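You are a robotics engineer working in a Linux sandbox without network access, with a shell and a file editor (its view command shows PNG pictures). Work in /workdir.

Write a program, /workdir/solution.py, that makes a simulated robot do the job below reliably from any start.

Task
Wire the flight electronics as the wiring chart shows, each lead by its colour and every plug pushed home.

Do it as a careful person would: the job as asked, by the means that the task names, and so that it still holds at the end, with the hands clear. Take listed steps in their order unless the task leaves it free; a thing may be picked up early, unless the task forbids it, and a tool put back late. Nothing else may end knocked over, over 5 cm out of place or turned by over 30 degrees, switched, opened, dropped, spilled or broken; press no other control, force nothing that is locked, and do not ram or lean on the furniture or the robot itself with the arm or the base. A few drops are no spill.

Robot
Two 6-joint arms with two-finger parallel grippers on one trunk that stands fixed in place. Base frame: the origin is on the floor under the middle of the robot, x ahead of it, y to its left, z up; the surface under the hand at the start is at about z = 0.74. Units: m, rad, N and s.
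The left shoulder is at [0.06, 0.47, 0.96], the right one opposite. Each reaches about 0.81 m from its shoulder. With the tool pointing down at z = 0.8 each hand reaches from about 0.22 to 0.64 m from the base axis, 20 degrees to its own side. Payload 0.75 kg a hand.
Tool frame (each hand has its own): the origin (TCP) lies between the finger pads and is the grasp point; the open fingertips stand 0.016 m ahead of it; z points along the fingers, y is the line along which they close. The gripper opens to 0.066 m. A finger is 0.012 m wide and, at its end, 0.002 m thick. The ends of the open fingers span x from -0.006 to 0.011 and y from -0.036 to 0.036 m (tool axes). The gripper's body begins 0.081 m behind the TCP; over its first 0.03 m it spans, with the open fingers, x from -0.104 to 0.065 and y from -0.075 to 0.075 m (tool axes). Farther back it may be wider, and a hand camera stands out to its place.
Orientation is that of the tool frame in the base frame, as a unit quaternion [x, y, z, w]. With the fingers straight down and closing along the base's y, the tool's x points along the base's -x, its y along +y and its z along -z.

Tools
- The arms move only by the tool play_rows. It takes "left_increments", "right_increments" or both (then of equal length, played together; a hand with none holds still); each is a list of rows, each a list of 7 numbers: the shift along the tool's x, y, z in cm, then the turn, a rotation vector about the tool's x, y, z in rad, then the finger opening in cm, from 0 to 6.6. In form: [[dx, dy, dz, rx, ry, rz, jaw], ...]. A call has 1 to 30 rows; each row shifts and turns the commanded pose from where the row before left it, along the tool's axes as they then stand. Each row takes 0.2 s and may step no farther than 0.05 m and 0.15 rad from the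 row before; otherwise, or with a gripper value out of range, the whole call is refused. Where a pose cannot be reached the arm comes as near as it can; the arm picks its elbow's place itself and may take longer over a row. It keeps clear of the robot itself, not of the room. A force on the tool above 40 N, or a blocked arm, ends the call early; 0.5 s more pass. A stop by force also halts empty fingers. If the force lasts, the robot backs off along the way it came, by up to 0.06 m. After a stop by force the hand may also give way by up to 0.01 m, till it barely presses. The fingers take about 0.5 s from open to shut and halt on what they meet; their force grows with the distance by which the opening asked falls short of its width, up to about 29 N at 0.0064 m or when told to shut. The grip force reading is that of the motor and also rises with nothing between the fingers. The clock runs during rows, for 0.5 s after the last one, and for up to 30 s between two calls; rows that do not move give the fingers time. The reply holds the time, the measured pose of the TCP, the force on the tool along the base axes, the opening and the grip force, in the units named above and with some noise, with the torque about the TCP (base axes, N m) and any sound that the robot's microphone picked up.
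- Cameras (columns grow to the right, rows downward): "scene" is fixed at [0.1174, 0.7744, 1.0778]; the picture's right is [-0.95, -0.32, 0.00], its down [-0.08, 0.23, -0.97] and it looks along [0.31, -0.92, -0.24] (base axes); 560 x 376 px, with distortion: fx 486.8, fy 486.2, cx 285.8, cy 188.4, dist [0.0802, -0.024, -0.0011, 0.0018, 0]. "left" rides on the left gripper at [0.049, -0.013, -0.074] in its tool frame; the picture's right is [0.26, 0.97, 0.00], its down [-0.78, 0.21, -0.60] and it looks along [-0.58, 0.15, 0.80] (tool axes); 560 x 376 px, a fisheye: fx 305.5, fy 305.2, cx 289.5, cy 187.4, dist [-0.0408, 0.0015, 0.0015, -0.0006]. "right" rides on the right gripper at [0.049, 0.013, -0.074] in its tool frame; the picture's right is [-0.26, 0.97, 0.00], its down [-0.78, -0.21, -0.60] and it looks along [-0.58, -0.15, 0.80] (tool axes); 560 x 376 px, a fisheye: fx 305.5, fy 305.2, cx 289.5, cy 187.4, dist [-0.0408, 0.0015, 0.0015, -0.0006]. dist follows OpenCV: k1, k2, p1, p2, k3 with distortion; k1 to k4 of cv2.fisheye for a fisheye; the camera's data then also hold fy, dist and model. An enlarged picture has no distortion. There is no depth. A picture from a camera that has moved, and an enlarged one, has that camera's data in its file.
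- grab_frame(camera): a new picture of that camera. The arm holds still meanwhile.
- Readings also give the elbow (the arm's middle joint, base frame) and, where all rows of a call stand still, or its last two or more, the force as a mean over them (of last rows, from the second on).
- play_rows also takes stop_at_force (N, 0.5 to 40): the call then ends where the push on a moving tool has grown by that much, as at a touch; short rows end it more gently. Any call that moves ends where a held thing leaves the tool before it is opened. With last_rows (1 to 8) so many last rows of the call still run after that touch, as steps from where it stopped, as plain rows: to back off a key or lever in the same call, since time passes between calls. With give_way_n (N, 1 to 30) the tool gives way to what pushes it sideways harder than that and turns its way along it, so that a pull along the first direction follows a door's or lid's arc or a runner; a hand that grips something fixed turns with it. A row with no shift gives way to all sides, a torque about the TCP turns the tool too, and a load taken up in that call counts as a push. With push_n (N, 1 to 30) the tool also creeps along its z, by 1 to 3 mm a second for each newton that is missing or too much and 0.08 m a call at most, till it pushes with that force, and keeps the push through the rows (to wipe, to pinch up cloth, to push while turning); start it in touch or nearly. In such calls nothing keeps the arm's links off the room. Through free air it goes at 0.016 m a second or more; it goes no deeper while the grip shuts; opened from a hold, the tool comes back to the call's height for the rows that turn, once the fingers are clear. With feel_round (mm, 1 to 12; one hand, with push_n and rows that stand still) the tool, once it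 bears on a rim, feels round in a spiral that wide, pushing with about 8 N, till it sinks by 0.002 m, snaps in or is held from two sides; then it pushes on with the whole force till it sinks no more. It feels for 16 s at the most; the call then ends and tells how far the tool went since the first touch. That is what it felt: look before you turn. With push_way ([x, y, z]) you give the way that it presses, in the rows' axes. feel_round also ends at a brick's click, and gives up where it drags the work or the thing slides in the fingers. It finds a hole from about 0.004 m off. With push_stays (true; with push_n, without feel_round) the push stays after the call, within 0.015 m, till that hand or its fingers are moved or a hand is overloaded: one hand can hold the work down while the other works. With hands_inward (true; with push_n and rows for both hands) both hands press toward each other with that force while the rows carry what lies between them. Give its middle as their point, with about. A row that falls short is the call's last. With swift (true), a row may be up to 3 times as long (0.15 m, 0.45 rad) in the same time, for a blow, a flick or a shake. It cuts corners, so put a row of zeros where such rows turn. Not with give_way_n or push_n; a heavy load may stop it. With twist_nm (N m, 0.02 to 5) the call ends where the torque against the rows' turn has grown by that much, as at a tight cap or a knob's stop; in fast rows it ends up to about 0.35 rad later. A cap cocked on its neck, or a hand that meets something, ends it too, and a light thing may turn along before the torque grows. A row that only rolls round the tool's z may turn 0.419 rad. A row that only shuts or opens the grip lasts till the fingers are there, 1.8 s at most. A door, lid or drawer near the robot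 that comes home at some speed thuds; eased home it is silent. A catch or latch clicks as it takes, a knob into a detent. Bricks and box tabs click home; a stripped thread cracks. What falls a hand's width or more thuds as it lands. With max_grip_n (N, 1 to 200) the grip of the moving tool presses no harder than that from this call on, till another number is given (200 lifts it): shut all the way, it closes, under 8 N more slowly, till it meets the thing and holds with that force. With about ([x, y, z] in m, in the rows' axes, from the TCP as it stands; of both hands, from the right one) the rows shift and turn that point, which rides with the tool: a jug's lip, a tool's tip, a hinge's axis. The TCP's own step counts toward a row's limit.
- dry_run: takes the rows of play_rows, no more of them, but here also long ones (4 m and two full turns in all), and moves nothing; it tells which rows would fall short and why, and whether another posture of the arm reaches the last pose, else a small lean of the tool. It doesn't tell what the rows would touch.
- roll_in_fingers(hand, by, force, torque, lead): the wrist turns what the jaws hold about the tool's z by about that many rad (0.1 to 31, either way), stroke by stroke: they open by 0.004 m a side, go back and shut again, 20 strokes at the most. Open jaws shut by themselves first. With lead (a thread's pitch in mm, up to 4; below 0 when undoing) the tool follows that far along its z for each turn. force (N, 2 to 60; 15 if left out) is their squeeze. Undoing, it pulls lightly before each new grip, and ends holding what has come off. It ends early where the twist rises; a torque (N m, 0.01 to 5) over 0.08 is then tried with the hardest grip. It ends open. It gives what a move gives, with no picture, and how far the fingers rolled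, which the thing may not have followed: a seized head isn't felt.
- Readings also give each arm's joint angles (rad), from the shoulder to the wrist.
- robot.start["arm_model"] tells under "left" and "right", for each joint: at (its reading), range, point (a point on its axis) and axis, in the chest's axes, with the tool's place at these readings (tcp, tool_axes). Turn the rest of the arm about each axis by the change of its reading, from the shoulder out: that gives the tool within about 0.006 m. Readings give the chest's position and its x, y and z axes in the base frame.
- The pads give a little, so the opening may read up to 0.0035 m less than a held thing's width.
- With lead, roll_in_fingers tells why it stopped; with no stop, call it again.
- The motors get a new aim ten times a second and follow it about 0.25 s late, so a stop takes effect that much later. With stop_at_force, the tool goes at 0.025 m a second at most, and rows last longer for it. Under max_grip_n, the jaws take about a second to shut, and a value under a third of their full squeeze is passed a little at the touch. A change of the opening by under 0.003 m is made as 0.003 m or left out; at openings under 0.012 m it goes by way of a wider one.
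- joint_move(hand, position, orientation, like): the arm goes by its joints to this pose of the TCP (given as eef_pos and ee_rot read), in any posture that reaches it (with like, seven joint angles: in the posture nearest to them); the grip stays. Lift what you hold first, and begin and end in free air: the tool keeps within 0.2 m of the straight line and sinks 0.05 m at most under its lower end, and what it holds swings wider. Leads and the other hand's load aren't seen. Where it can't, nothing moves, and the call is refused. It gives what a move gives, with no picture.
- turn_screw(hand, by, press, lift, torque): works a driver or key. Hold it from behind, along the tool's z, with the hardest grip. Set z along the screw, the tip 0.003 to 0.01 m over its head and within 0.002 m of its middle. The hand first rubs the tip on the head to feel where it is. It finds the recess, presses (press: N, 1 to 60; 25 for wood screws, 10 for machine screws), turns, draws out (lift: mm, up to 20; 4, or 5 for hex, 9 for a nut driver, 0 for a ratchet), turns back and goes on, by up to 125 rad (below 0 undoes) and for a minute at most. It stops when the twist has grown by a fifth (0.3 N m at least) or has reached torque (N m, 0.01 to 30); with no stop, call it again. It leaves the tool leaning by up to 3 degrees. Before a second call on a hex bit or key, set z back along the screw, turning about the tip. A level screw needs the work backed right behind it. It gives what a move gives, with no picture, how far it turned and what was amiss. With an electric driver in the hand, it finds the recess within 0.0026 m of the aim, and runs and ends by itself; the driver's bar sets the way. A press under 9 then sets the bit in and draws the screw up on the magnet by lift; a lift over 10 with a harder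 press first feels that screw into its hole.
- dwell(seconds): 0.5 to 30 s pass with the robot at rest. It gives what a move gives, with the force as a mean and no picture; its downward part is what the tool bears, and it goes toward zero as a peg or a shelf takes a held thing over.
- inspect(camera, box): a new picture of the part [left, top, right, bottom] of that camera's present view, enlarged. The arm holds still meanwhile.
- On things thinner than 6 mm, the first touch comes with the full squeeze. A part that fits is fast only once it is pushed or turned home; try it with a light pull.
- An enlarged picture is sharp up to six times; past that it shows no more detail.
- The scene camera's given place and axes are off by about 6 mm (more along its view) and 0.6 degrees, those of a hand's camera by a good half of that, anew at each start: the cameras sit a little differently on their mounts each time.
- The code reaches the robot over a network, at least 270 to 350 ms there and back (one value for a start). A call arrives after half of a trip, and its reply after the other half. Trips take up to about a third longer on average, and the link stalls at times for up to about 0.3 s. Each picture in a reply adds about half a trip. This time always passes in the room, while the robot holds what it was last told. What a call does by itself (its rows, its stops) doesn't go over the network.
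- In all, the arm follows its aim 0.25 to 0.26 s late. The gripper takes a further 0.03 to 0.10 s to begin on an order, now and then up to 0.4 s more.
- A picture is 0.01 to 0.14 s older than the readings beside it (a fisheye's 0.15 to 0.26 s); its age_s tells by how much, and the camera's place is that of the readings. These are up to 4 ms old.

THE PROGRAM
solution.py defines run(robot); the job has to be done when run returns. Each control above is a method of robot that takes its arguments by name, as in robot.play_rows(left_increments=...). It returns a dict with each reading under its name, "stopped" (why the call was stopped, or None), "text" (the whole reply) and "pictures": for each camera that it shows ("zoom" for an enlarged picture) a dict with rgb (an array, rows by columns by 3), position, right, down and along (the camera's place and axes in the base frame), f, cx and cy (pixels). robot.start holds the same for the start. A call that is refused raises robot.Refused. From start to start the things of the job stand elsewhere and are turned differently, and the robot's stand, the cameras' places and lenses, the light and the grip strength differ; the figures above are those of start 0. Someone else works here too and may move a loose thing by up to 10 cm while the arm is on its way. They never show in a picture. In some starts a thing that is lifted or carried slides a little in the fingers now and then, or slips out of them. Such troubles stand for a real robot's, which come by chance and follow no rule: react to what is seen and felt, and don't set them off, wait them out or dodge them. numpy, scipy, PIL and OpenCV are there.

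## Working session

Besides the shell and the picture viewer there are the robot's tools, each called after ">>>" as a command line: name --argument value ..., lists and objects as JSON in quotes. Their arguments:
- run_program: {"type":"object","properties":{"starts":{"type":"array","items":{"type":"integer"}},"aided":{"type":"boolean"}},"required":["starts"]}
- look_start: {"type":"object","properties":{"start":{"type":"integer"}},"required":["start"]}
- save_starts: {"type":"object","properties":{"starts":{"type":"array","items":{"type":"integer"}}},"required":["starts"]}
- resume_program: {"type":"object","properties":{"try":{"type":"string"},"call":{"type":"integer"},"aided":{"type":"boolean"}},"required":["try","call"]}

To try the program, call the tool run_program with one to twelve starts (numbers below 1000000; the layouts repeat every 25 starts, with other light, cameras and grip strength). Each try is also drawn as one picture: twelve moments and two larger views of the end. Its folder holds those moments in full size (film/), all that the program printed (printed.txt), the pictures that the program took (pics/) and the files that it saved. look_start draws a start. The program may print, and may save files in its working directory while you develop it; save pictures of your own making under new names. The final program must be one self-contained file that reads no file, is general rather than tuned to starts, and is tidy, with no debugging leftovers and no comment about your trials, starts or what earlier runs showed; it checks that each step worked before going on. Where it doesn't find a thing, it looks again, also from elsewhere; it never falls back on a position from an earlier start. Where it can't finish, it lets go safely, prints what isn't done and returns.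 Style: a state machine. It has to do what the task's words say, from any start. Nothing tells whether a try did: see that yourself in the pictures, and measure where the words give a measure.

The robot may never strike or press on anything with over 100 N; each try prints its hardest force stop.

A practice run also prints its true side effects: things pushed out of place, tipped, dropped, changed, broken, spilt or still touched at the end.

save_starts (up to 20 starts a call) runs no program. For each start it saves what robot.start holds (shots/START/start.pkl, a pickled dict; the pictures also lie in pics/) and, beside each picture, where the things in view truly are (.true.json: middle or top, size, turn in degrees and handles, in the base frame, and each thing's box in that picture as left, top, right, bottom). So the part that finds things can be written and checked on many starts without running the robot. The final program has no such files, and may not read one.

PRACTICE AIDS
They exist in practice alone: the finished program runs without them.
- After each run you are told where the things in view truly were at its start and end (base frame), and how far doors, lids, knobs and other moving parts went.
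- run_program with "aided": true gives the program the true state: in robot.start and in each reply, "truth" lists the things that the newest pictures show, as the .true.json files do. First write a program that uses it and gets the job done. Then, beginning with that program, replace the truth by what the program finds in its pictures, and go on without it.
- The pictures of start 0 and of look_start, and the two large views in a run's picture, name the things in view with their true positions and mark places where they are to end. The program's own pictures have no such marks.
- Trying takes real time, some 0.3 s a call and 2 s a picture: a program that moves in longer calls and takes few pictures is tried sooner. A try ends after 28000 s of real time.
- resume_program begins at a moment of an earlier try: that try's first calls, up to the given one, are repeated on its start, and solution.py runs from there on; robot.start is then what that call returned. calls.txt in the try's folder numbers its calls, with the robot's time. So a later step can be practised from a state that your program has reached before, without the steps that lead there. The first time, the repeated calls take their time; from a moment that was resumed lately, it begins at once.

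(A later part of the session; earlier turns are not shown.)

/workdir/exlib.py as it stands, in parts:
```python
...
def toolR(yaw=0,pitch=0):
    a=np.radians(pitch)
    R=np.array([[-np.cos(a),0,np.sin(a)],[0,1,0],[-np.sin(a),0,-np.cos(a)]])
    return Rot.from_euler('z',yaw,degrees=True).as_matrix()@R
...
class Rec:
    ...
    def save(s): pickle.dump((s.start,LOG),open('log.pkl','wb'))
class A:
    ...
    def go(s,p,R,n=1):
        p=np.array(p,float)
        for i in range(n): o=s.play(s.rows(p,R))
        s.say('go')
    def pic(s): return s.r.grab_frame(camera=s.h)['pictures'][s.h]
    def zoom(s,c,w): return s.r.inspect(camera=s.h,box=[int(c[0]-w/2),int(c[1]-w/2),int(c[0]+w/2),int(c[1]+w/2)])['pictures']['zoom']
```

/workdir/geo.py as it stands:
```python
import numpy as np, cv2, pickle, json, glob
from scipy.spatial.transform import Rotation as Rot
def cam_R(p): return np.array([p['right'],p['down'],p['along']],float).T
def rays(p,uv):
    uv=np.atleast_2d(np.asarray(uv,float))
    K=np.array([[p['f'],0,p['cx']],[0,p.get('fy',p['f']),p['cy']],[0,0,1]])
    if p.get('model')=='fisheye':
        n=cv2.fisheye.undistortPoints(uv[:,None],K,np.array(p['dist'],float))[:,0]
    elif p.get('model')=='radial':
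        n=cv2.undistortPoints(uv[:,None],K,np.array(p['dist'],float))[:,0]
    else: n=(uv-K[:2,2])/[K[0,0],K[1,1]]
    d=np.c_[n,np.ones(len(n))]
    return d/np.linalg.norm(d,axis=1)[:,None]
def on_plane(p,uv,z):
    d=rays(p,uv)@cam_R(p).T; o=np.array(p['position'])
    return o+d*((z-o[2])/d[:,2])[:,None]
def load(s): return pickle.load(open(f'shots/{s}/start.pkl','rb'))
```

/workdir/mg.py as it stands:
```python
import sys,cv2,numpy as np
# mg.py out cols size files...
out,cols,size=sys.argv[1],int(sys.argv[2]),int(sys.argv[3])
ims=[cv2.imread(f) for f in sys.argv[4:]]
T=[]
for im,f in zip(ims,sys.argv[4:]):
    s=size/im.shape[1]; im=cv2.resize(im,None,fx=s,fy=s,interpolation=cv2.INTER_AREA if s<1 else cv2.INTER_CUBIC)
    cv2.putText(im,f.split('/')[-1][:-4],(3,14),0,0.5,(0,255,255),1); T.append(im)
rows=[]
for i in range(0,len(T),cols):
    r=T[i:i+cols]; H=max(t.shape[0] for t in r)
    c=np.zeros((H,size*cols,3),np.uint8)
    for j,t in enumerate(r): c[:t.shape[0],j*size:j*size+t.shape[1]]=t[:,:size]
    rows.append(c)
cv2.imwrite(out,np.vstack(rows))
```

View /workdir/tmp/a.png

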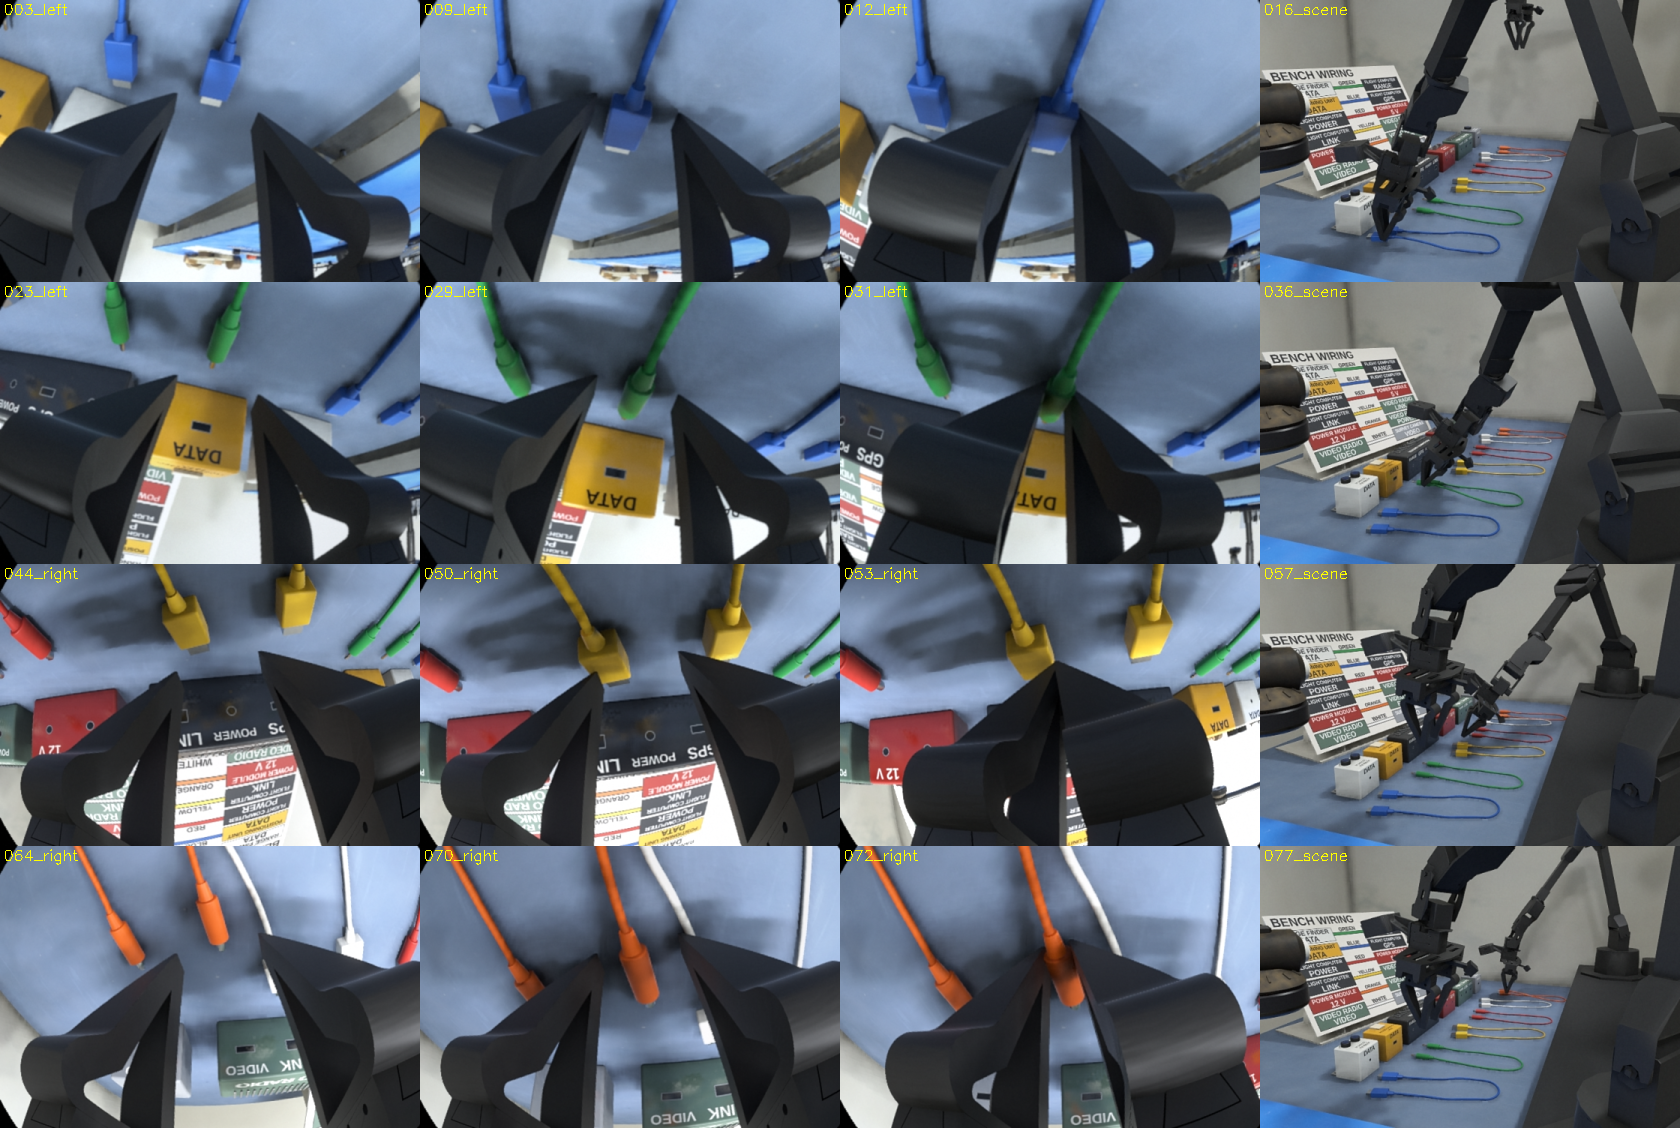

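```bash
cd /workdir; P=runs/005_start0/pics; python3 mg.py tmp/a.png 3 480 $P/013_zoom.png $P/032_zoom.png $P/073_zoom.png $P/015_zoom.png $P/034_zoom.png $P/075_zoom.png
```

```text
(no output)
```

View /workdir/tmp/a.png

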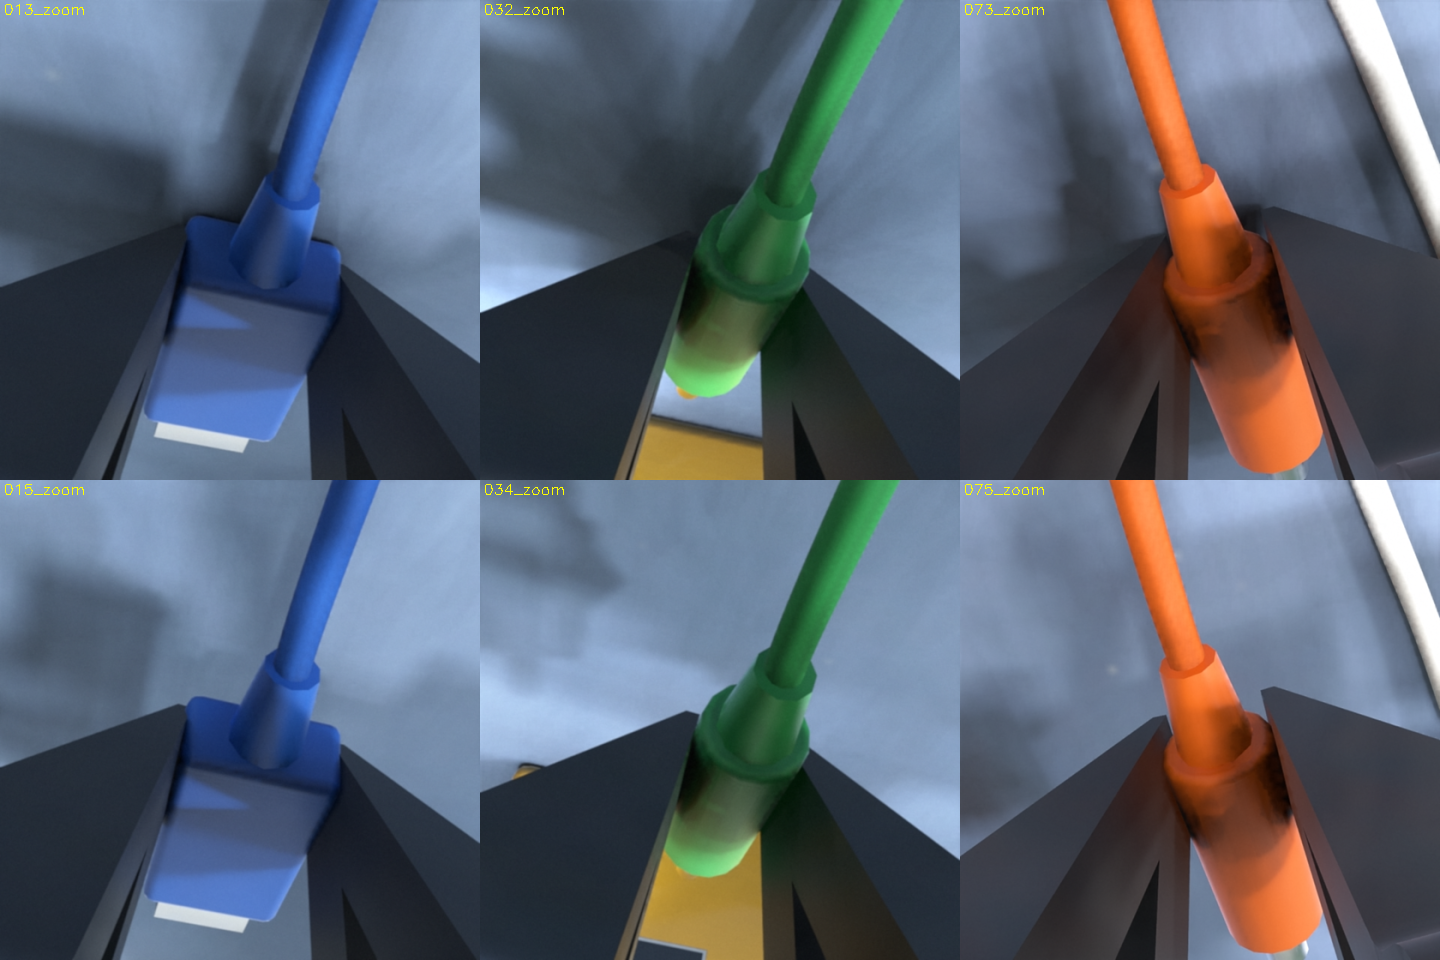

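```bash
cd /workdir; cat >> exlib.py <<'E'
import cv2
def cam_R(p): return np.array([p['right'],p['down'],p['along']],float).T
def project(p,X):
    c=(np.atleast_2d(X)-p['position'])@cam_R(p)
    r=np.hypot(c[:,0],c[:,1]); t=np.arctan2(r,c[:,2]); k=p['dist']
    td=t*(1+k[0]*t**2+k[1]*t**4+k[2]*t**6+k[3]*t**8)
    return c[:,:2]/r[:,None]*td[:,None]*[p['f'],p['fy']]+[p['cx'],p['cy']]
E
cat exlib.py > solution.py; cat >> solution.py <<'E'
def run(robot):
    r=Rec(robot)
    L=A(r,'left'); R=A(r,'right')
    def view(arm,y,dx,dy,z,yaw,pitch,w):
        arm.go([0.51+dx,y+dy,z],toolR(yaw,pitch),1)
        p=arm.pic()
        c=project(p,[0.52,y,0.765])[0]
        if arm.h=='right': c+=[8,8]
        c=np.clip(c,[w/2,w/2],[560-w/2,376-w/2])
        arm.zoom(c,w)
    for y in (0.23,0.14):
        view(L,y,-0.05,0.0,0.79,0,40,190)
        view(L,y,-0.02,0.03,0.825,-20,30,190)
        view(L,y,-0.03,-0.01,0.84,12,20,190)
    for y in (0.04,-0.02):
        view(L,y,-0.02,0.02,0.815,-15,45,230)
        view(L,y,-0.03,0.03,0.84,-25,30,230)
    view(L,0.1,-0.06,0.02,0.88,0,25,370)
    view(L,0.18,-0.06,0.0,0.88,0,25,370)
    L.go([0.35,0.3,0.95],toolR(0,10))
    for y in (-0.0,-0.06):
        view(R,y,-0.03,-0.02,0.815,15,45,230)
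        view(R,y,-0.04,-0.03,0.84,25,30,230)
    view(R,-0.1,-0.07,-0.02,0.88,0,25,370)
    for y in (-0.165,-0.27,-0.31,-0.405):
        view(R,y,-0.04,0.0,0.805,0,42,210)
        view(R,y,-0.02,-0.03,0.83,20,30,210)
        view(R,y,-0.04,0.01,0.84,-10,20,210)
    view(R,-0.22,-0.07,0.0,0.88,0,25,370)
    view(R,-0.34,-0.07,0.0,0.88,0,25,370)
    r.save()
E
```

```text
(no output)
```

>>> run_program --starts '[0]' --aided true

```text
start 0: the program ran to its end; ended at 88 s after 94 calls; force stops 0; side effects: none; picture: runs/006_start0/film.png
truly, at the start (base frame, m): green lead middle [0.327, 0.09, 0.742]; green plug middle [0.448, 0.123, 0.745], turned -87.0 degrees; green plug middle [0.451, 0.067, 0.745], turned -87.0 degrees; blue lead middle [0.343, 0.218, 0.742]; blue plug middle [0.452, 0.275, 0.745], turned -75.0 degrees; blue plug middle [0.466, 0.221, 0.745], turned -75.0 degrees; red lead middle [0.303, -0.2, 0.742]; red plug middle [0.419, -0.157, 0.746], turned -83.0 degrees; red plug middle [0.426, -0.213, 0.746], turned -83.0 degrees; yellow lead middle [0.306, -0.08, 0.742]; yellow plug middle [0.414, -0.016, 0.746], turned -72.0 degrees; yellow plug middle [0.431, -0.069, 0.746], turned -72.0 degrees; orange lead middle [0.288, -0.428, 0.742]; orange plug middle [0.401, -0.378, 0.746], turned -79.0 degrees; orange plug middle [0.412, -0.433, 0.746], turned -79.0 degrees; white lead middle [0.325, -0.344, 0.742]
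truly, at the end (base frame, m): green lead middle [0.327, 0.09, 0.742]; green plug middle [0.448, 0.123, 0.745], turned -87.0 degrees; green plug middle [0.451, 0.067, 0.745], turned -87.0 degrees; blue lead middle [0.343, 0.218, 0.742]; blue plug middle [0.452, 0.275, 0.745], turned -75.0 degrees; blue plug middle [0.466, 0.221, 0.745], turned -75.0 degrees; red lead middle [0.303, -0.2, 0.742]; red plug middle [0.419, -0.157, 0.746], turned -83.0 degrees; red plug middle [0.426, -0.213, 0.746], turned -83.0 degrees; yellow lead middle [0.306, -0.08, 0.742]; yellow plug middle [0.414, -0.016, 0.746], turned -72.0 degrees; yellow plug middle [0.431, -0.069, 0.746], turned -72.0 degrees; orange lead middle [0.288, -0.428, 0.742]; orange plug middle [0.401, -0.378, 0.746], turned -79.0 degrees; orange plug middle [0.412, -0.433, 0.746], turned -79.0 degrees; white lead middle [0.325, -0.344, 0.742]
-20.9  11.9] F [-9.4, 9.4, 0.1] w 0.0661 0.0 t 16.8 
19 go left [493.5  56.  821.6] [ -0.6 -45.6 -13.7] F [1.3, -2.0, 3.4] w 0.0661 0.0 t 19.8 
22 go left [474.1  75.3 817.2] [  1.4 -28.2 -26.3] F [-0.3, 1.3, -6.8] w 0.0661 0.1 t 22.2 
25 go left [492.5  -2.7 833. ] [ -2.  -45.6 -13.6] F [-7.5, 11.8, 3.3] w 0.0661 0.2 t 24.5 
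28 go left [478.   13.7 820.5] [  2.  -29.  -25.9] F [0.4, -0.3, -6.5] w 0.0661 0.1 t 26.9 
31 go left [452.5 114.3 886. ] [ -1.7 -25.2   0.9] F [9.1, -9.5, -2.7] w 0.0661 0.1 t 29.7 
34 go left [449.6 182.8 882. ] [ -0.2 -24.8   0.5] F [9.0, -8.8, -2.5] w 0.0661 0.1 t 32.1 
37 go left [351.1 297.4 952.9] [ -0.3 -10.9  -0.3] F [7.5, -5.5, -0.8] w 0.0661 0.0 t 35.1 
38 go right [479.7 -23.8 814.2] [ -0.7 -44.4  15.2] F [-5.3, -8.7, 4.0] w 0.0661 0.1 t 38.7 
41 go right [466.2 -31.9 820.7] [ -0.8 -29.   25.8] F [0.8, 0.6, -7.1] w 0.0661 0.1 t 41.4 
44 go right [483.  -75.2 821.6] [  0.8 -45.   14.2] F [7.8, 10.1, -7.1] w 0.0661 0.1 t 43.8 
47 go right [467.7 -94.4 834. ] [ -0.8 -29.8  25.6] F [0.2, 0.1, -6.8] w 0.0661 0.1 t 46.2 
50 go right [ 440.9 -120.5  881.9] [  0.3 -25.2   0.2] F [1.1, -0.4, -7.1] w 0.0661 0.2 t 48.7 
53 go right [ 475.3 -157.9  823.6] [  2.5 -43.1  -2.4] F [0.9, 2.4, 3.5] w 0.0661 0.1 t 51.4 
56 go right [ 482.2 -199.2  812.2] [ -0.9 -27.8  20.8] F [1.4, 2.6, -6.5] w 0.0661 0.0 t 54.2 
59 go right [ 471.3 -154.3  853.9] [  1.2 -21.3  -9.9] F [-8.1, -8.1, 0.8] w 0.0661 0.1 t 56.9 
62 go right [ 472.1 -267.5  798.9] [  0.7 -41.5  -1.9] F [6.0, 5.2, -5.7] w 0.0661 0.0 t 59.7 
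65 go right [ 483.7 -301.1  824.1] [ -0.3 -28.8  21.5] F [-1.0, -0.2, -7.4] w 0.0661 0.0 t 62.5 
68 go right [ 473.3 -260.5  850.7] [  0.6 -21.2 -10.3] F [-7.7, -5.9, 0.8] w 0.0661 0.2 t 65.3 
71 go right [ 475.2 -304.7  809.9] [  1.3 -42.4  -1.4] F [1.9, 1.1, 3.1] w 0.0661 0.1 t 68.0 
74 go right [ 475.7 -333.   808.5] [ -1.5 -32.4  14.7] F [1.7, 0.5, -3.6] w 0.0661 0.0 t 70.6 
77 go right [ 473.3 -300.7  848.5] [  0.7 -21.  -10.3] F [-4.8, -2.5, -1.5] w 0.0661 0.1 t 73.2 
80 go right [ 474.9 -399.4  810.8] [  1.6 -42.5  -2. ] F [2.7, -0.5, 4.0] w 0.0661 0.1 t 76.2 
83 go right [ 472.4 -413.9  806.2] [ -0.3 -36.1   7.7] F [-1.0, 0.3, -7.6] w 0.0661 0.1 t 78.3 
86 go right [ 472.1 -414.6  808.5] [ -0.2 -35.1   6.8] F [-1.3, 1.6, -8.0] w 0.0661 0.1 t 80.3 
89 go right [ 443.1 -220.5  887.6] [ -0.6 -26.3   0.4] F [-7.0, -7.3, 0.3] w 0.0661 0.0 t 84.0 
92 go right [ 443.4 -337.9  874.7] [ -0.2 -24.   -0.1] F [10.3, 5.2, -2.4] w 0.0661 0.1 t 86.6
```

```bash
cd /workdir; python3 -c "
import pickle
s,L=pickle.load(open('runs/006_start0/log.pkl','rb'))
for i,(n,k,o,l) in enumerate(L):
    if n=='play_rows':
        ex=[x for x in o['text'].split('\n') if not x.startswith(('left_','right_','chest','clock','left joints','right joints'))]
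        h='left' if 'left_increments' in k else 'right'
        if ex or i>58: print(i+1,o[h+'_joint angles'],o['stopped'],ex)
"; python3 mg.py tmp/a.png 8 200 $(ls runs/006_start0/pics/*zoom.png)
```

```text
62 [0.63, 0.459, 0.0, 2.119, -1.688, 0.412, 2.225] None []
65 [0.384, 0.349, 0.0, 2.056, -0.038, 0.234, 0.045] None []
68 [0.572, 0.38, 0.0, 1.833, -0.387, 0.682, 1.021] None []
71 [0.529, 0.393, 0.0, 2.204, -1.909, 0.363, 2.354] None []
74 [0.354, 0.347, 0.0, 2.176, -0.923, 0.098, 1.004] None ["right hand out of reach, approached as far as the arm can: row 3 (row 3: the arm can't take that pose from this posture; short by 0.004 m and 0.035 rad)"]
77 [0.483, 0.332, 0.0, 1.922, -0.37, 0.62, 0.932] None []
80 [0.244, 0.325, 0.0, 2.346, -2.574, 0.3, 2.801] None []
83 [0.14, 0.312, 0.0, 2.306, -3.058, 0.106, 3.061] None ['right hand out of reach, approached as far as the arm can: row 2 (row 2: joint 4, 6 at its end (1 is at the shoulder); short by 0.005 m and 0.052 rad)']
86 [0.141, 0.302, 0.0, 2.297, -2.897, 0.07, 2.916] None ["right hand out of reach, approached as far as the arm can: row 1 (row 1: the arm can't take that pose from this posture; short by 0.007 m and 0.07 rad)"]
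89 [0.705, 0.271, 0.0, 1.89, -0.48, 0.684, 1.031] None []
92 [0.415, 0.136, 0.0, 2.129, -0.347, 0.518, 0.689] None []
```

View /workdir/tmp/a.png

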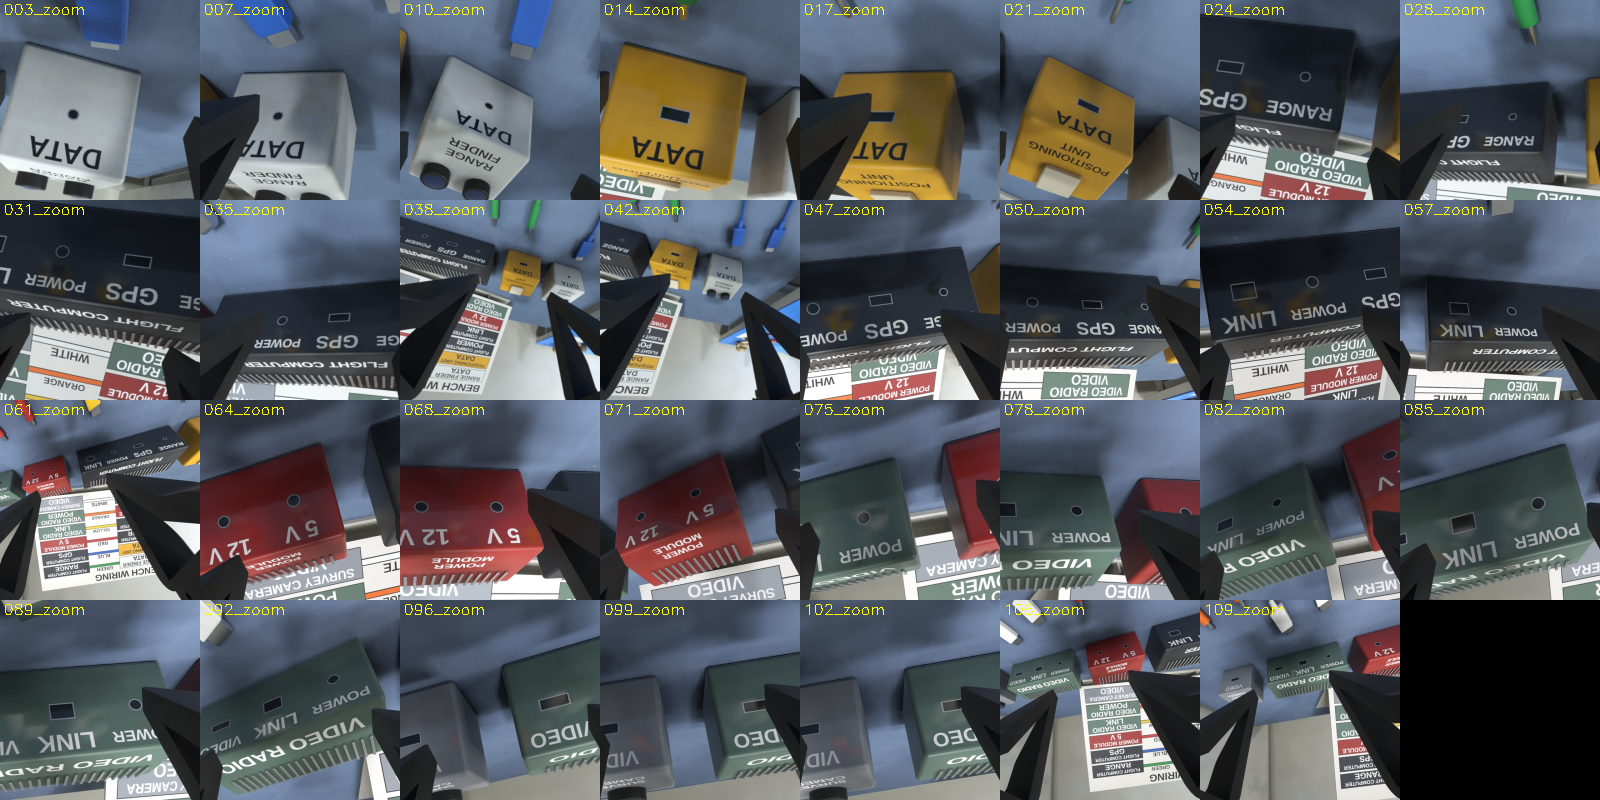

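```bash
cd /workdir; cat > kin.py <<'E'
import numpy as np, pickle
from scipy.spatial.transform import Rotation as Rot
J=[0,1,3,4,5,6]
def rod(v):
    t=np.linalg.norm(v)
    if t<1e-12: return np.eye(3)
    k=v/t; K=np.array([[0,-k[2],k[1]],[k[2],0,-k[0]],[-k[1],k[0],0]])
    return np.eye(3)+np.sin(t)*K+(1-np.cos(t))*K@K
class Kin:
    def __init__(s,start,h):
        m=start['arm_model'][h]; c=np.array(start['chest position']); C=np.array(start['chest axes']).T
        C=Rot.from_matrix(C).as_matrix()
        s.q0=np.array(m['at'])[J]; s.P=np.array(m['point'])[J]@C.T+c; a=np.array(m['axis'])[J]@C.T; s.A=a/np.linalg.norm(a,axis=1)[:,None]
        s.p0=C@np.array(m['tcp'])+c; s.R0=Rot.from_matrix(C@np.array(m['tool_axes']).T).as_matrix(); s.lim=np.array(m['range'])[J]
    def fk(s,q,jac=False):
        R=np.eye(3); t=np.zeros(3); ax=[]; pt=[]
        for i in range(6):
            ax.append(R@s.A[i]); pt.append(R@s.P[i]+t)
            Ri=rod(s.A[i]*(q[i]-s.q0[i])); t=t+R@(s.P[i]-Ri@s.P[i]); R=R@Ri
        p=R@s.p0+t; Rt=R@s.R0
        if not jac: return p,Rt
        ax=np.array(ax); pt=np.array(pt)
        return p,Rt,np.vstack([np.cross(ax,p-pt).T,ax.T])
    def ik(s,p,R,q):
        q=np.array(q,float)
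        for it in range(60):
            p1,R1,Jm=s.fk(q,True)
            e=np.r_[p-p1,Rot.from_matrix(R@R1.T).as_rotvec()]; W=np.array([1,1,1,.2,.2,.2])
            if np.linalg.norm(e*W)<1e-6: break
            Jw=Jm*W[:,None]; d=np.linalg.solve(Jw.T@Jw+1e-6*np.eye(6),Jw.T@(e*W)); d*=min(1,0.3/np.abs(d).max()); q+=d
        return q,np.linalg.norm(e*W)
if __name__=='__main__':
    np.set_printoptions(suppress=True,precision=2,linewidth=150)
    s,L=pickle.load(open('runs/006_start0/log.pkl','rb'))
    K={h:Kin(s,h) for h in ('left','right')}
    E=[]
    for n,k,o,l in L:
        if n=='play_rows':
            h='left' if 'left_increments' in k else 'right'
            p,R=K[h].fk(np.array(o[h+'_joint angles'])[J])
            E.append(np.r_[(p-o[h+'_eef_pos'])*1000,np.degrees(Rot.from_matrix(R@Rot.from_quat(o[h+'_ee_rot']).as_matrix().T).as_rotvec())])
    E=np.array(E); print(E.mean(0),E.std(0),abs(E).max(0))
    print(K['left'].fk(np.zeros(6),True))
E
python3 kin.py
cat exlib.py > solution.py; cat >> solution.py <<'E'
def run(robot):
    r=Rec(robot)
    L=A(r,'left'); R=A(r,'right')
    def view(arm,y,dx,dy,z,yaw,pitch,w):
        arm.go([0.51+dx,y+dy,z],toolR(yaw,pitch),1)
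        p=arm.pic()
        c=project(p,[0.51,y,0.765])[0]
        if arm.h=='right': c+=[-10,8]
        c=np.clip(c,[w/2,w/2],[560-w/2,376-w/2])
        arm.zoom(c,w)
    for y in (-0.185,-0.31,-0.35,-0.44):
        pm=0 if y>-0.2 else 12
        view(R,y,-0.06,0.0,0.79,0,34-pm,200)
        view(R,y,-0.04,-0.03,0.82,15,25-pm,200)
        view(R,y,-0.04,0.01,0.83,-15,25-pm,200)
    view(R,-0.40,-0.07,0.0,0.84,0,15,300)
    view(R,-0.25,-0.07,0.0,0.84,0,20,300)
    view(R,-0.14,-0.07,0.0,0.84,0,25,300)
    view(R,-0.09,-0.07,0.0,0.80,0,35,200)
    R.go([0.35,-0.3,0.95],toolR(0,10))
    view(L,0.09,-0.07,0.0,0.84,0,25,300)
    view(L,0.19,-0.07,0.0,0.84,0,25,300)
    r.save()
E
```

```text
[-0.04 -0.3  -0.09  0.01  0.02 -0.02] [0.26 0.33 0.49 0.07 0.06 0.06] [0.55 1.22 1.24 0.24 0.13 0.16]
(array([0.12, 0.47, 1.76]), array([[ 1.,  0., -0.],
       [-0.,  1., -0.],
       [ 0.,  0.,  1.]]), array([[-0.  ,  0.8 ,  0.5 , -0.  ,  0.2 ,  0.  ],
       [-0.06, -0.  , -0.  ,  0.  , -0.  ,  0.  ],
       [-0.  , -0.06,  0.  , -0.  ,  0.  , -0.  ],
       [ 0.  ,  0.  ,  0.  , -0.  ,  0.  , -0.  ],
       [ 0.  ,  1.  ,  1.  , -0.  ,  1.  ,  0.  ],
       [-1.  ,  0.  , -0.  , -1.  , -0.  , -1.  ]]))
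```

>>> run_program --starts '[0]' --aided true

```text
start 0: the program ran to its end; ended at 53 s after 55 calls; force stops 0; side effects: none; picture: runs/007_start0/film.png
truly, at the start (base frame, m): green lead middle [0.327, 0.09, 0.742]; green plug middle [0.448, 0.123, 0.745], turned -87.0 degrees; green plug middle [0.451, 0.067, 0.745], turned -87.0 degrees; blue lead middle [0.343, 0.218, 0.742]; blue plug middle [0.452, 0.275, 0.745], turned -75.0 degrees; blue plug middle [0.466, 0.221, 0.745], turned -75.0 degrees; red lead middle [0.303, -0.2, 0.742]; red plug middle [0.419, -0.157, 0.746], turned -83.0 degrees; red plug middle [0.426, -0.213, 0.746], turned -83.0 degrees; yellow lead middle [0.306, -0.08, 0.742]; yellow plug middle [0.414, -0.016, 0.746], turned -72.0 degrees; yellow plug middle [0.431, -0.069, 0.746], turned -72.0 degrees; orange lead middle [0.288, -0.428, 0.742]; orange plug middle [0.401, -0.378, 0.746], turned -79.0 degrees; orange plug middle [0.412, -0.433, 0.746], turned -79.0 degrees; white lead middle [0.325, -0.344, 0.742]
truly, at the end (base frame, m): green lead middle [0.327, 0.09, 0.742]; green plug middle [0.448, 0.123, 0.745], turned -87.0 degrees; green plug middle [0.451, 0.067, 0.745], turned -87.0 degrees; blue lead middle [0.343, 0.218, 0.742]; blue plug middle [0.452, 0.275, 0.745], turned -75.0 degrees; blue plug middle [0.466, 0.221, 0.745], turned -75.0 degrees; red lead middle [0.303, -0.2, 0.742]; red plug middle [0.419, -0.157, 0.746], turned -83.0 degrees; red plug middle [0.426, -0.213, 0.746], turned -83.0 degrees; yellow lead middle [0.306, -0.08, 0.742]; yellow plug middle [0.414, -0.016, 0.746], turned -72.0 degrees; yellow plug middle [0.431, -0.069, 0.746], turned -72.0 degrees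; orange lead middle [0.288, -0.428, 0.742]; orange plug middle [0.401, -0.378, 0.746], turned -79.0 degrees; orange plug middle [0.412, -0.433, 0.746], turned -79.0 degrees; white lead middle [0.325, -0.344, 0.742]
1 go right [ 449.2 -187.9  790.5] [ -0.4 -33.6  -0.4] F [-5.0, -6.0, 4.6] w 0.0661 0.1 t 3.2 
4 go right [ 467.4 -215.7  807.9] [ -0.8 -24.2  15.9] F [-0.5, -1.3, -6.5] w 0.0661 0.1 t 5.6 
7 go right [ 471.9 -173.4  843.3] [  1.4 -25.5 -15.4] F [-8.0, -8.1, 0.9] w 0.0661 0.0 t 8.4 
10 go right [ 451.1 -308.5  785.2] [ -0.2 -21.5  -0.4] F [8.9, 4.7, -6.6] w 0.0661 0.0 t 11.2 
13 go right [ 464.4 -340.2  813.8] [ -0.  -12.3  15.1] F [-0.4, 0.6, -6.8] w 0.0661 0.1 t 13.7 
16 go right [ 472.9 -299.5  841.5] [  1.  -13.9 -15.2] F [-9.1, -3.9, 1.0] w 0.0661 0.0 t 16.5 
19 go right [ 453.8 -348.6  786.7] [ -0.4 -21.4  -0.2] F [7.2, 3.7, -4.1] w 0.0661 0.0 t 18.9 
22 go right [ 462.9 -380.3  813.4] [  0.4 -12.7  15.2] F [-0.4, 0.3, -6.6] w 0.0661 0.1 t 21.2 
25 go right [ 473.  -341.3  840.2] [  0.4 -14.1 -15.2] F [-9.1, -4.1, 0.3] w 0.0661 0.0 t 24.2 
28 go right [ 452.6 -437.7  788.8] [  0.1 -21.7  -0.1] F [7.7, 0.8, -4.3] w 0.0661 0.2 t 26.8 
31 go right [ 464.7 -469.4  814.2] [  0.2 -12.7  15. ] F [-2.6, 1.2, -4.6] w 0.0661 0.1 t 29.2 
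34 go right [ 468.6 -431.2  827.1] [ -0.3 -12.4 -14.4] F [-1.0, -0.9, -5.3] w 0.0661 0.0 t 32.0 
37 go right [ 446.1 -400.3  844.5] [ -0.3 -15.7  -0.5] F [11.0, 3.1, -4.1] w 0.0661 0.1 t 34.5 
40 go right [ 437.1 -251.7  844.1] [  0.  -20.4   0.5] F [-7.1, -6.0, 0.4] w 0.0661 0.1 t 37.5 
43 go right [ 439.3 -141.4  839.7] [ -0.3 -25.2  -0.2] F [-7.5, -7.6, 1.6] w 0.0661 0.0 t 40.1 
46 go right [441.1 -90.2 799.9] [ -0.2 -34.7   0.2] F [-5.6, -7.9, 3.4] w 0.0661 0.0 t 42.4 
49 go right [ 352.5 -296.4  945.6] [  0.2 -10.6   0.1] F [8.4, 5.6, -0.3] w 0.0661 0.1 t 46.3 
50 go left [440.8  88.3 847.7] [ -0.9 -25.1   0.6] F [1.3, -1.7, 4.3] w 0.0661 0.2 t 48.9 
53 go left [440.8 190.6 827.1] [  0.9 -24.3   0. ] F [8.1, -8.2, -4.3] w 0.0661 0.1 t 51.5
```

```bash
cd /workdir; ls runs
python3 mg.py tmp/a.png 6 240 $(ls runs/007_start0/pics/*zoom.png)
```

```text
002_start1
004_start0
005_start0
006_start0
007_start0
```

View /workdir/tmp/a.png

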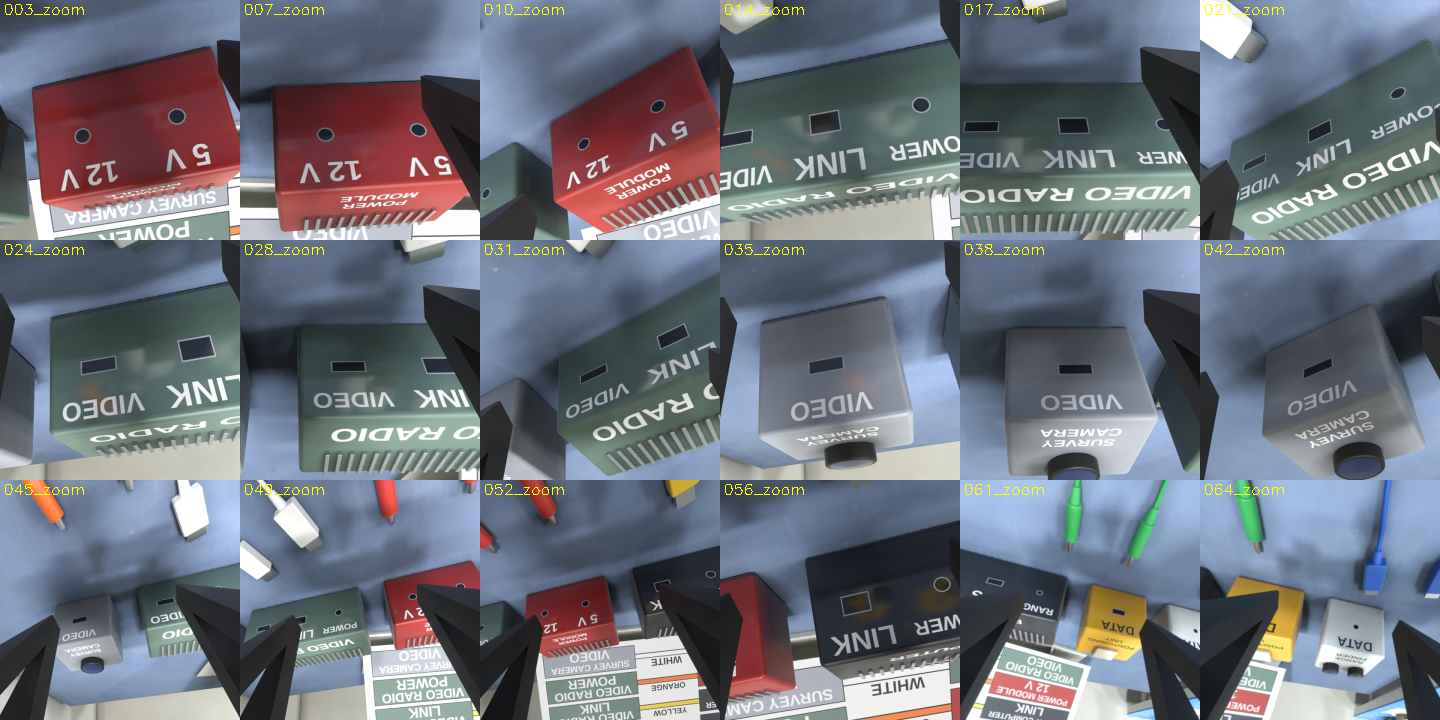

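```bash
cd /workdir; fc-list 2>/dev/null | head; python3 -m pip list 2>/dev/null | head -40; which gcc g++ cc; python3 --version; ls /usr/share/fonts 2>/dev/null
cat > rough.py <<'E'
from geo import *
def proj(p,X,R=None,o=None):
    R=cam_R(p) if R is None else R; o=p['position'] if o is None else o
    c=(X-o)@R
    if p.get('model')=='fisheye':
        r=np.hypot(c[...,0],c[...,1])+1e-12; t=np.arctan2(r,c[...,2]); k=p['dist']
        td=t*(1+k[0]*t**2+k[1]*t**4+k[2]*t**6+k[3]*t**8)
        return c[...,:2]*(td/r)[...,None]*[p['f'],p['fy']]+[p['cx'],p['cy']]
    return c[...,:2]/c[...,2:]*p['f']+[p['cx'],p['cy']]
def pics(runs):
    out=[]
    for r in runs:
        s,L=pickle.load(open(f'runs/{r}/log.pkl','rb'))
        for i,(n,k,o,l) in enumerate(L):
            for c,p in o.get('pictures',{}).items():
                if c=='scene': continue
                p=dict(p); p['hand']=k['camera']; p['id']=f'{r[:3]}_{i+1}'; p['truth']=o.get('truth'); p['read']=l; p['zoom']=c=='zoom'; out.append(p)
    return out
def rect(p,x,y0,y1,res=0.0002,z0=0.725,z1=0.80,R=None,o=None):
    Y,Z=np.meshgrid(np.arange(y0,y1,-res),np.arange(z1,z0,-res))
    uv=proj(p,np.stack([Y*0+x,Y,Z],-1),R,o).astype(np.float32)
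    return cv2.remap(p['rgb'],uv,None,cv2.INTER_LINEAR)
E
python3 -c "
from rough import *
P={p['id']:p for p in pics(['006_start0','007_start0'])}
print([k for k in P if P[k]['zoom']])
a=[rect(P[k],0.51,0.29,-0.11,0.00033) for k in ('006_3','006_12','006_21','006_27','006_33')]
cv2.imwrite('tmp/a.png',np.vstack(a)[:,:,::-1])
print(P['006_3']['truth'])
"
```

```text
Python 3.13.15
['006_3', '006_6', '006_9', '006_12', '006_15', '006_18', '006_21', '006_24', '006_27', '006_30', '006_33', '006_36', '006_40', '006_43', '006_46', '006_49', '006_52', '006_55', '006_58', '006_61', '006_64', '006_67', '006_70', '006_73', '006_76', '006_79', '006_82', '006_85', '006_88', '006_91', '006_94', '007_3', '007_6', '007_9', '007_12', '007_15', '007_18', '007_21', '007_24', '007_27', '007_30', '007_33', '007_36', '007_39', '007_42', '007_45', '007_48', '007_52', '007_55']
[{'name': 'green lead', 'centre': [0.327, 0.09, 0.742], 'corners': [[0.427, 0.066, 0.745], [0.424, 0.122, 0.745], [0.247, 0.107, 0.742], [0.254, 0.063, 0.742]], 'top_z': 0.745}, {'name': 'green plug', 'centre': [0.448, 0.123, 0.745], 'size': [0.011, 0.011, 0.052], 'yaw': -87.0, 'tilt': 90, 'foot_top_z': [0.74, 0.751]}, {'name': 'green plug', 'centre': [0.451, 0.067, 0.745], 'size': [0.011, 0.011, 0.052], 'yaw': -87.0, 'tilt': 90, 'foot_top_z': [0.74, 0.751]}, {'name': 'blue lead', 'centre': [0.343, 0.218, 0.742], 'corners': [[0.445, 0.216, 0.745], [0.431, 0.27, 0.745], [0.262, 0.223, 0.742], [0.277, 0.177, 0.742]], 'top_z': 0.745}, {'name': 'blue plug', 'centre': [0.452, 0.275, 0.745], 'size': [0.017, 0.01, 0.047], 'yaw': -75.0, 'tilt': 90, 'foot_top_z': [0.74, 0.75]}, {'name': 'blue plug', 'centre': [0.466, 0.221, 0.745], 'size': [0.017, 0.01, 0.047], 'yaw': -75.0, 'tilt': 90, 'foot_top_z': [0.74, 0.75]}, {'name': 'red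 lead', 'centre': [0.303, -0.2, 0.742], 'corners': [[0.404, -0.215, 0.746], [0.398, -0.16, 0.746], [0.225, -0.19, 0.742], [0.231, -0.233, 0.742]], 'top_z': 0.746}, {'name': 'red plug', 'centre': [0.419, -0.157, 0.746], 'size': [0.012, 0.012, 0.048], 'yaw': -83.0, 'tilt': 90, 'foot_top_z': [0.74, 0.752]}, {'name': 'red plug', 'centre': [0.426, -0.213, 0.746], 'size': [0.012, 0.012, 0.048], 'yaw': -83.0, 'tilt': 90, 'foot_top_z': [0.74, 0.752]}, {'name': 'yellow lead', 'centre': [0.306, -0.08, 0.742], 'corners': [[0.409, -0.076, 0.746], [0.391, -0.023, 0.746], [0.224, -0.084, 0.742], [0.247, -0.127, 0.742]], 'top_z': 0.746}, {'name': 'yellow plug', 'centre': [0.414, -0.016, 0.746], 'size': [0.017, 0.013, 0.051], 'yaw': -72.0, 'tilt': 90, 'foot_top_z': [0.74, 0.753]}, {'name': 'yellow plug', 'centre': [0.431, -0.069, 0.746], 'size': [0.017, 0.013, 0.051], 'yaw': -72.0, 'tilt': 90, 'foot_top_z': [0.74, 0.753]}, {'name': 'orange lead', 'centre': [0.288, -0.428, 0.742], 'corners': [[0.39, -0.437, 0.746], [0.379, -0.382, 0.746], [0.208, -0.419, 0.742], [0.22, -0.465, 0.742]], 'top_z': 0.746}, {'name': 'orange plug', 'centre': [0.401, -0.378, 0.746], 'size': [0.012, 0.012, 0.048], 'yaw': -79.0, 'tilt': 90, 'foot_top_z': [0.74, 0.752]}, {'name': 'orange plug', 'centre': [0.412, -0.433, 0.746], 'size': [0.012, 0.012, 0.048], 'yaw': -79.0, 'tilt': 90, 'foot_top_z': [0.74, 0.752]}, {'name': 'white lead', 'centre': [0.325, -0.344, 0.742], 'corners': [[0.427, -0.34, 0.745], [0.41, -0.287, 0.745], [0.244, -0.349, 0.742], [0.262, -0.39, 0.742]], 'top_z': 0.745}]which: no gcc in (/usr/local/sbin:/usr/local/bin:/usr/sbin:/usr/bin:/sbin:/bin)
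which: no g++ in (/usr/local/sbin:/usr/local/bin:/usr/sbin:/usr/bin:/sbin:/bin)
which: no cc in (/usr/local/sbin:/usr/local/bin:/usr/sbin:/usr/bin:/sbin:/bin)
```

View /workdir/tmp/a.png

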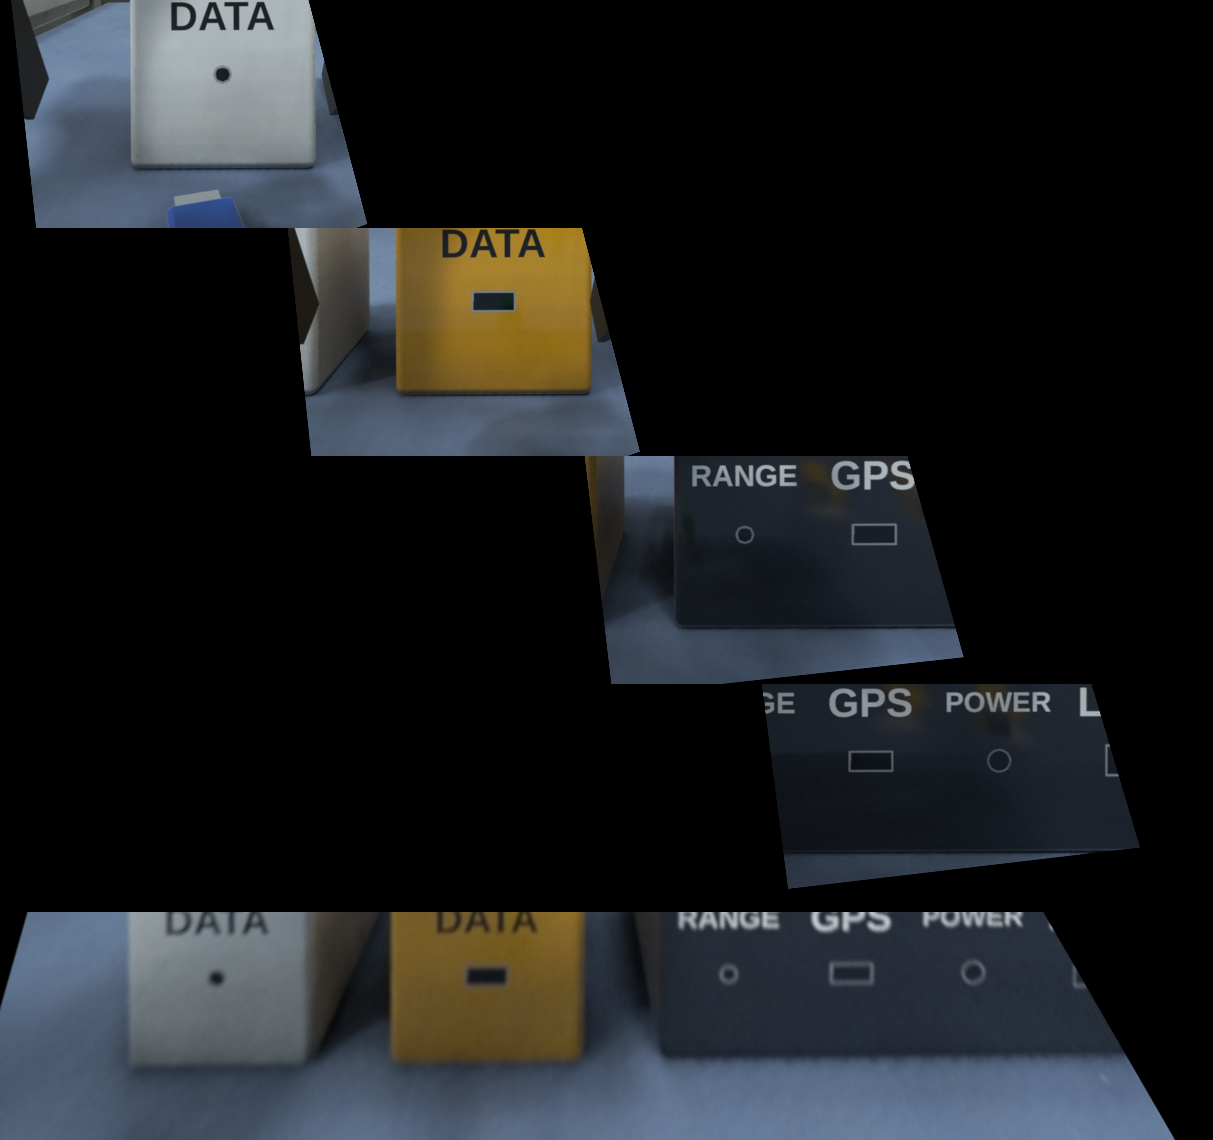

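```bash
cd /workdir; python3 -c "
from rough import *
P={p['id']:p for p in pics(['006_start0','007_start0'])}
a=[rect(P[k],x,y0,y0-0.4,0.00033,0.73,0.815) for k,x,y0 in (('006_33',0.515,0.29),('006_52',0.5,0.1),('006_91',0.5,-0.1),('007_30',0.5,-0.2),('006_43',.5,.1),('007_3',0.5,-0.1))]
cv2.imwrite('tmp/a.png',cv2.resize(np.vstack(a)[:,:,::-1],None,fx=.75,fy=.75,interpolation=cv2.INTER_AREA))
"
```

```text
(no output)
```

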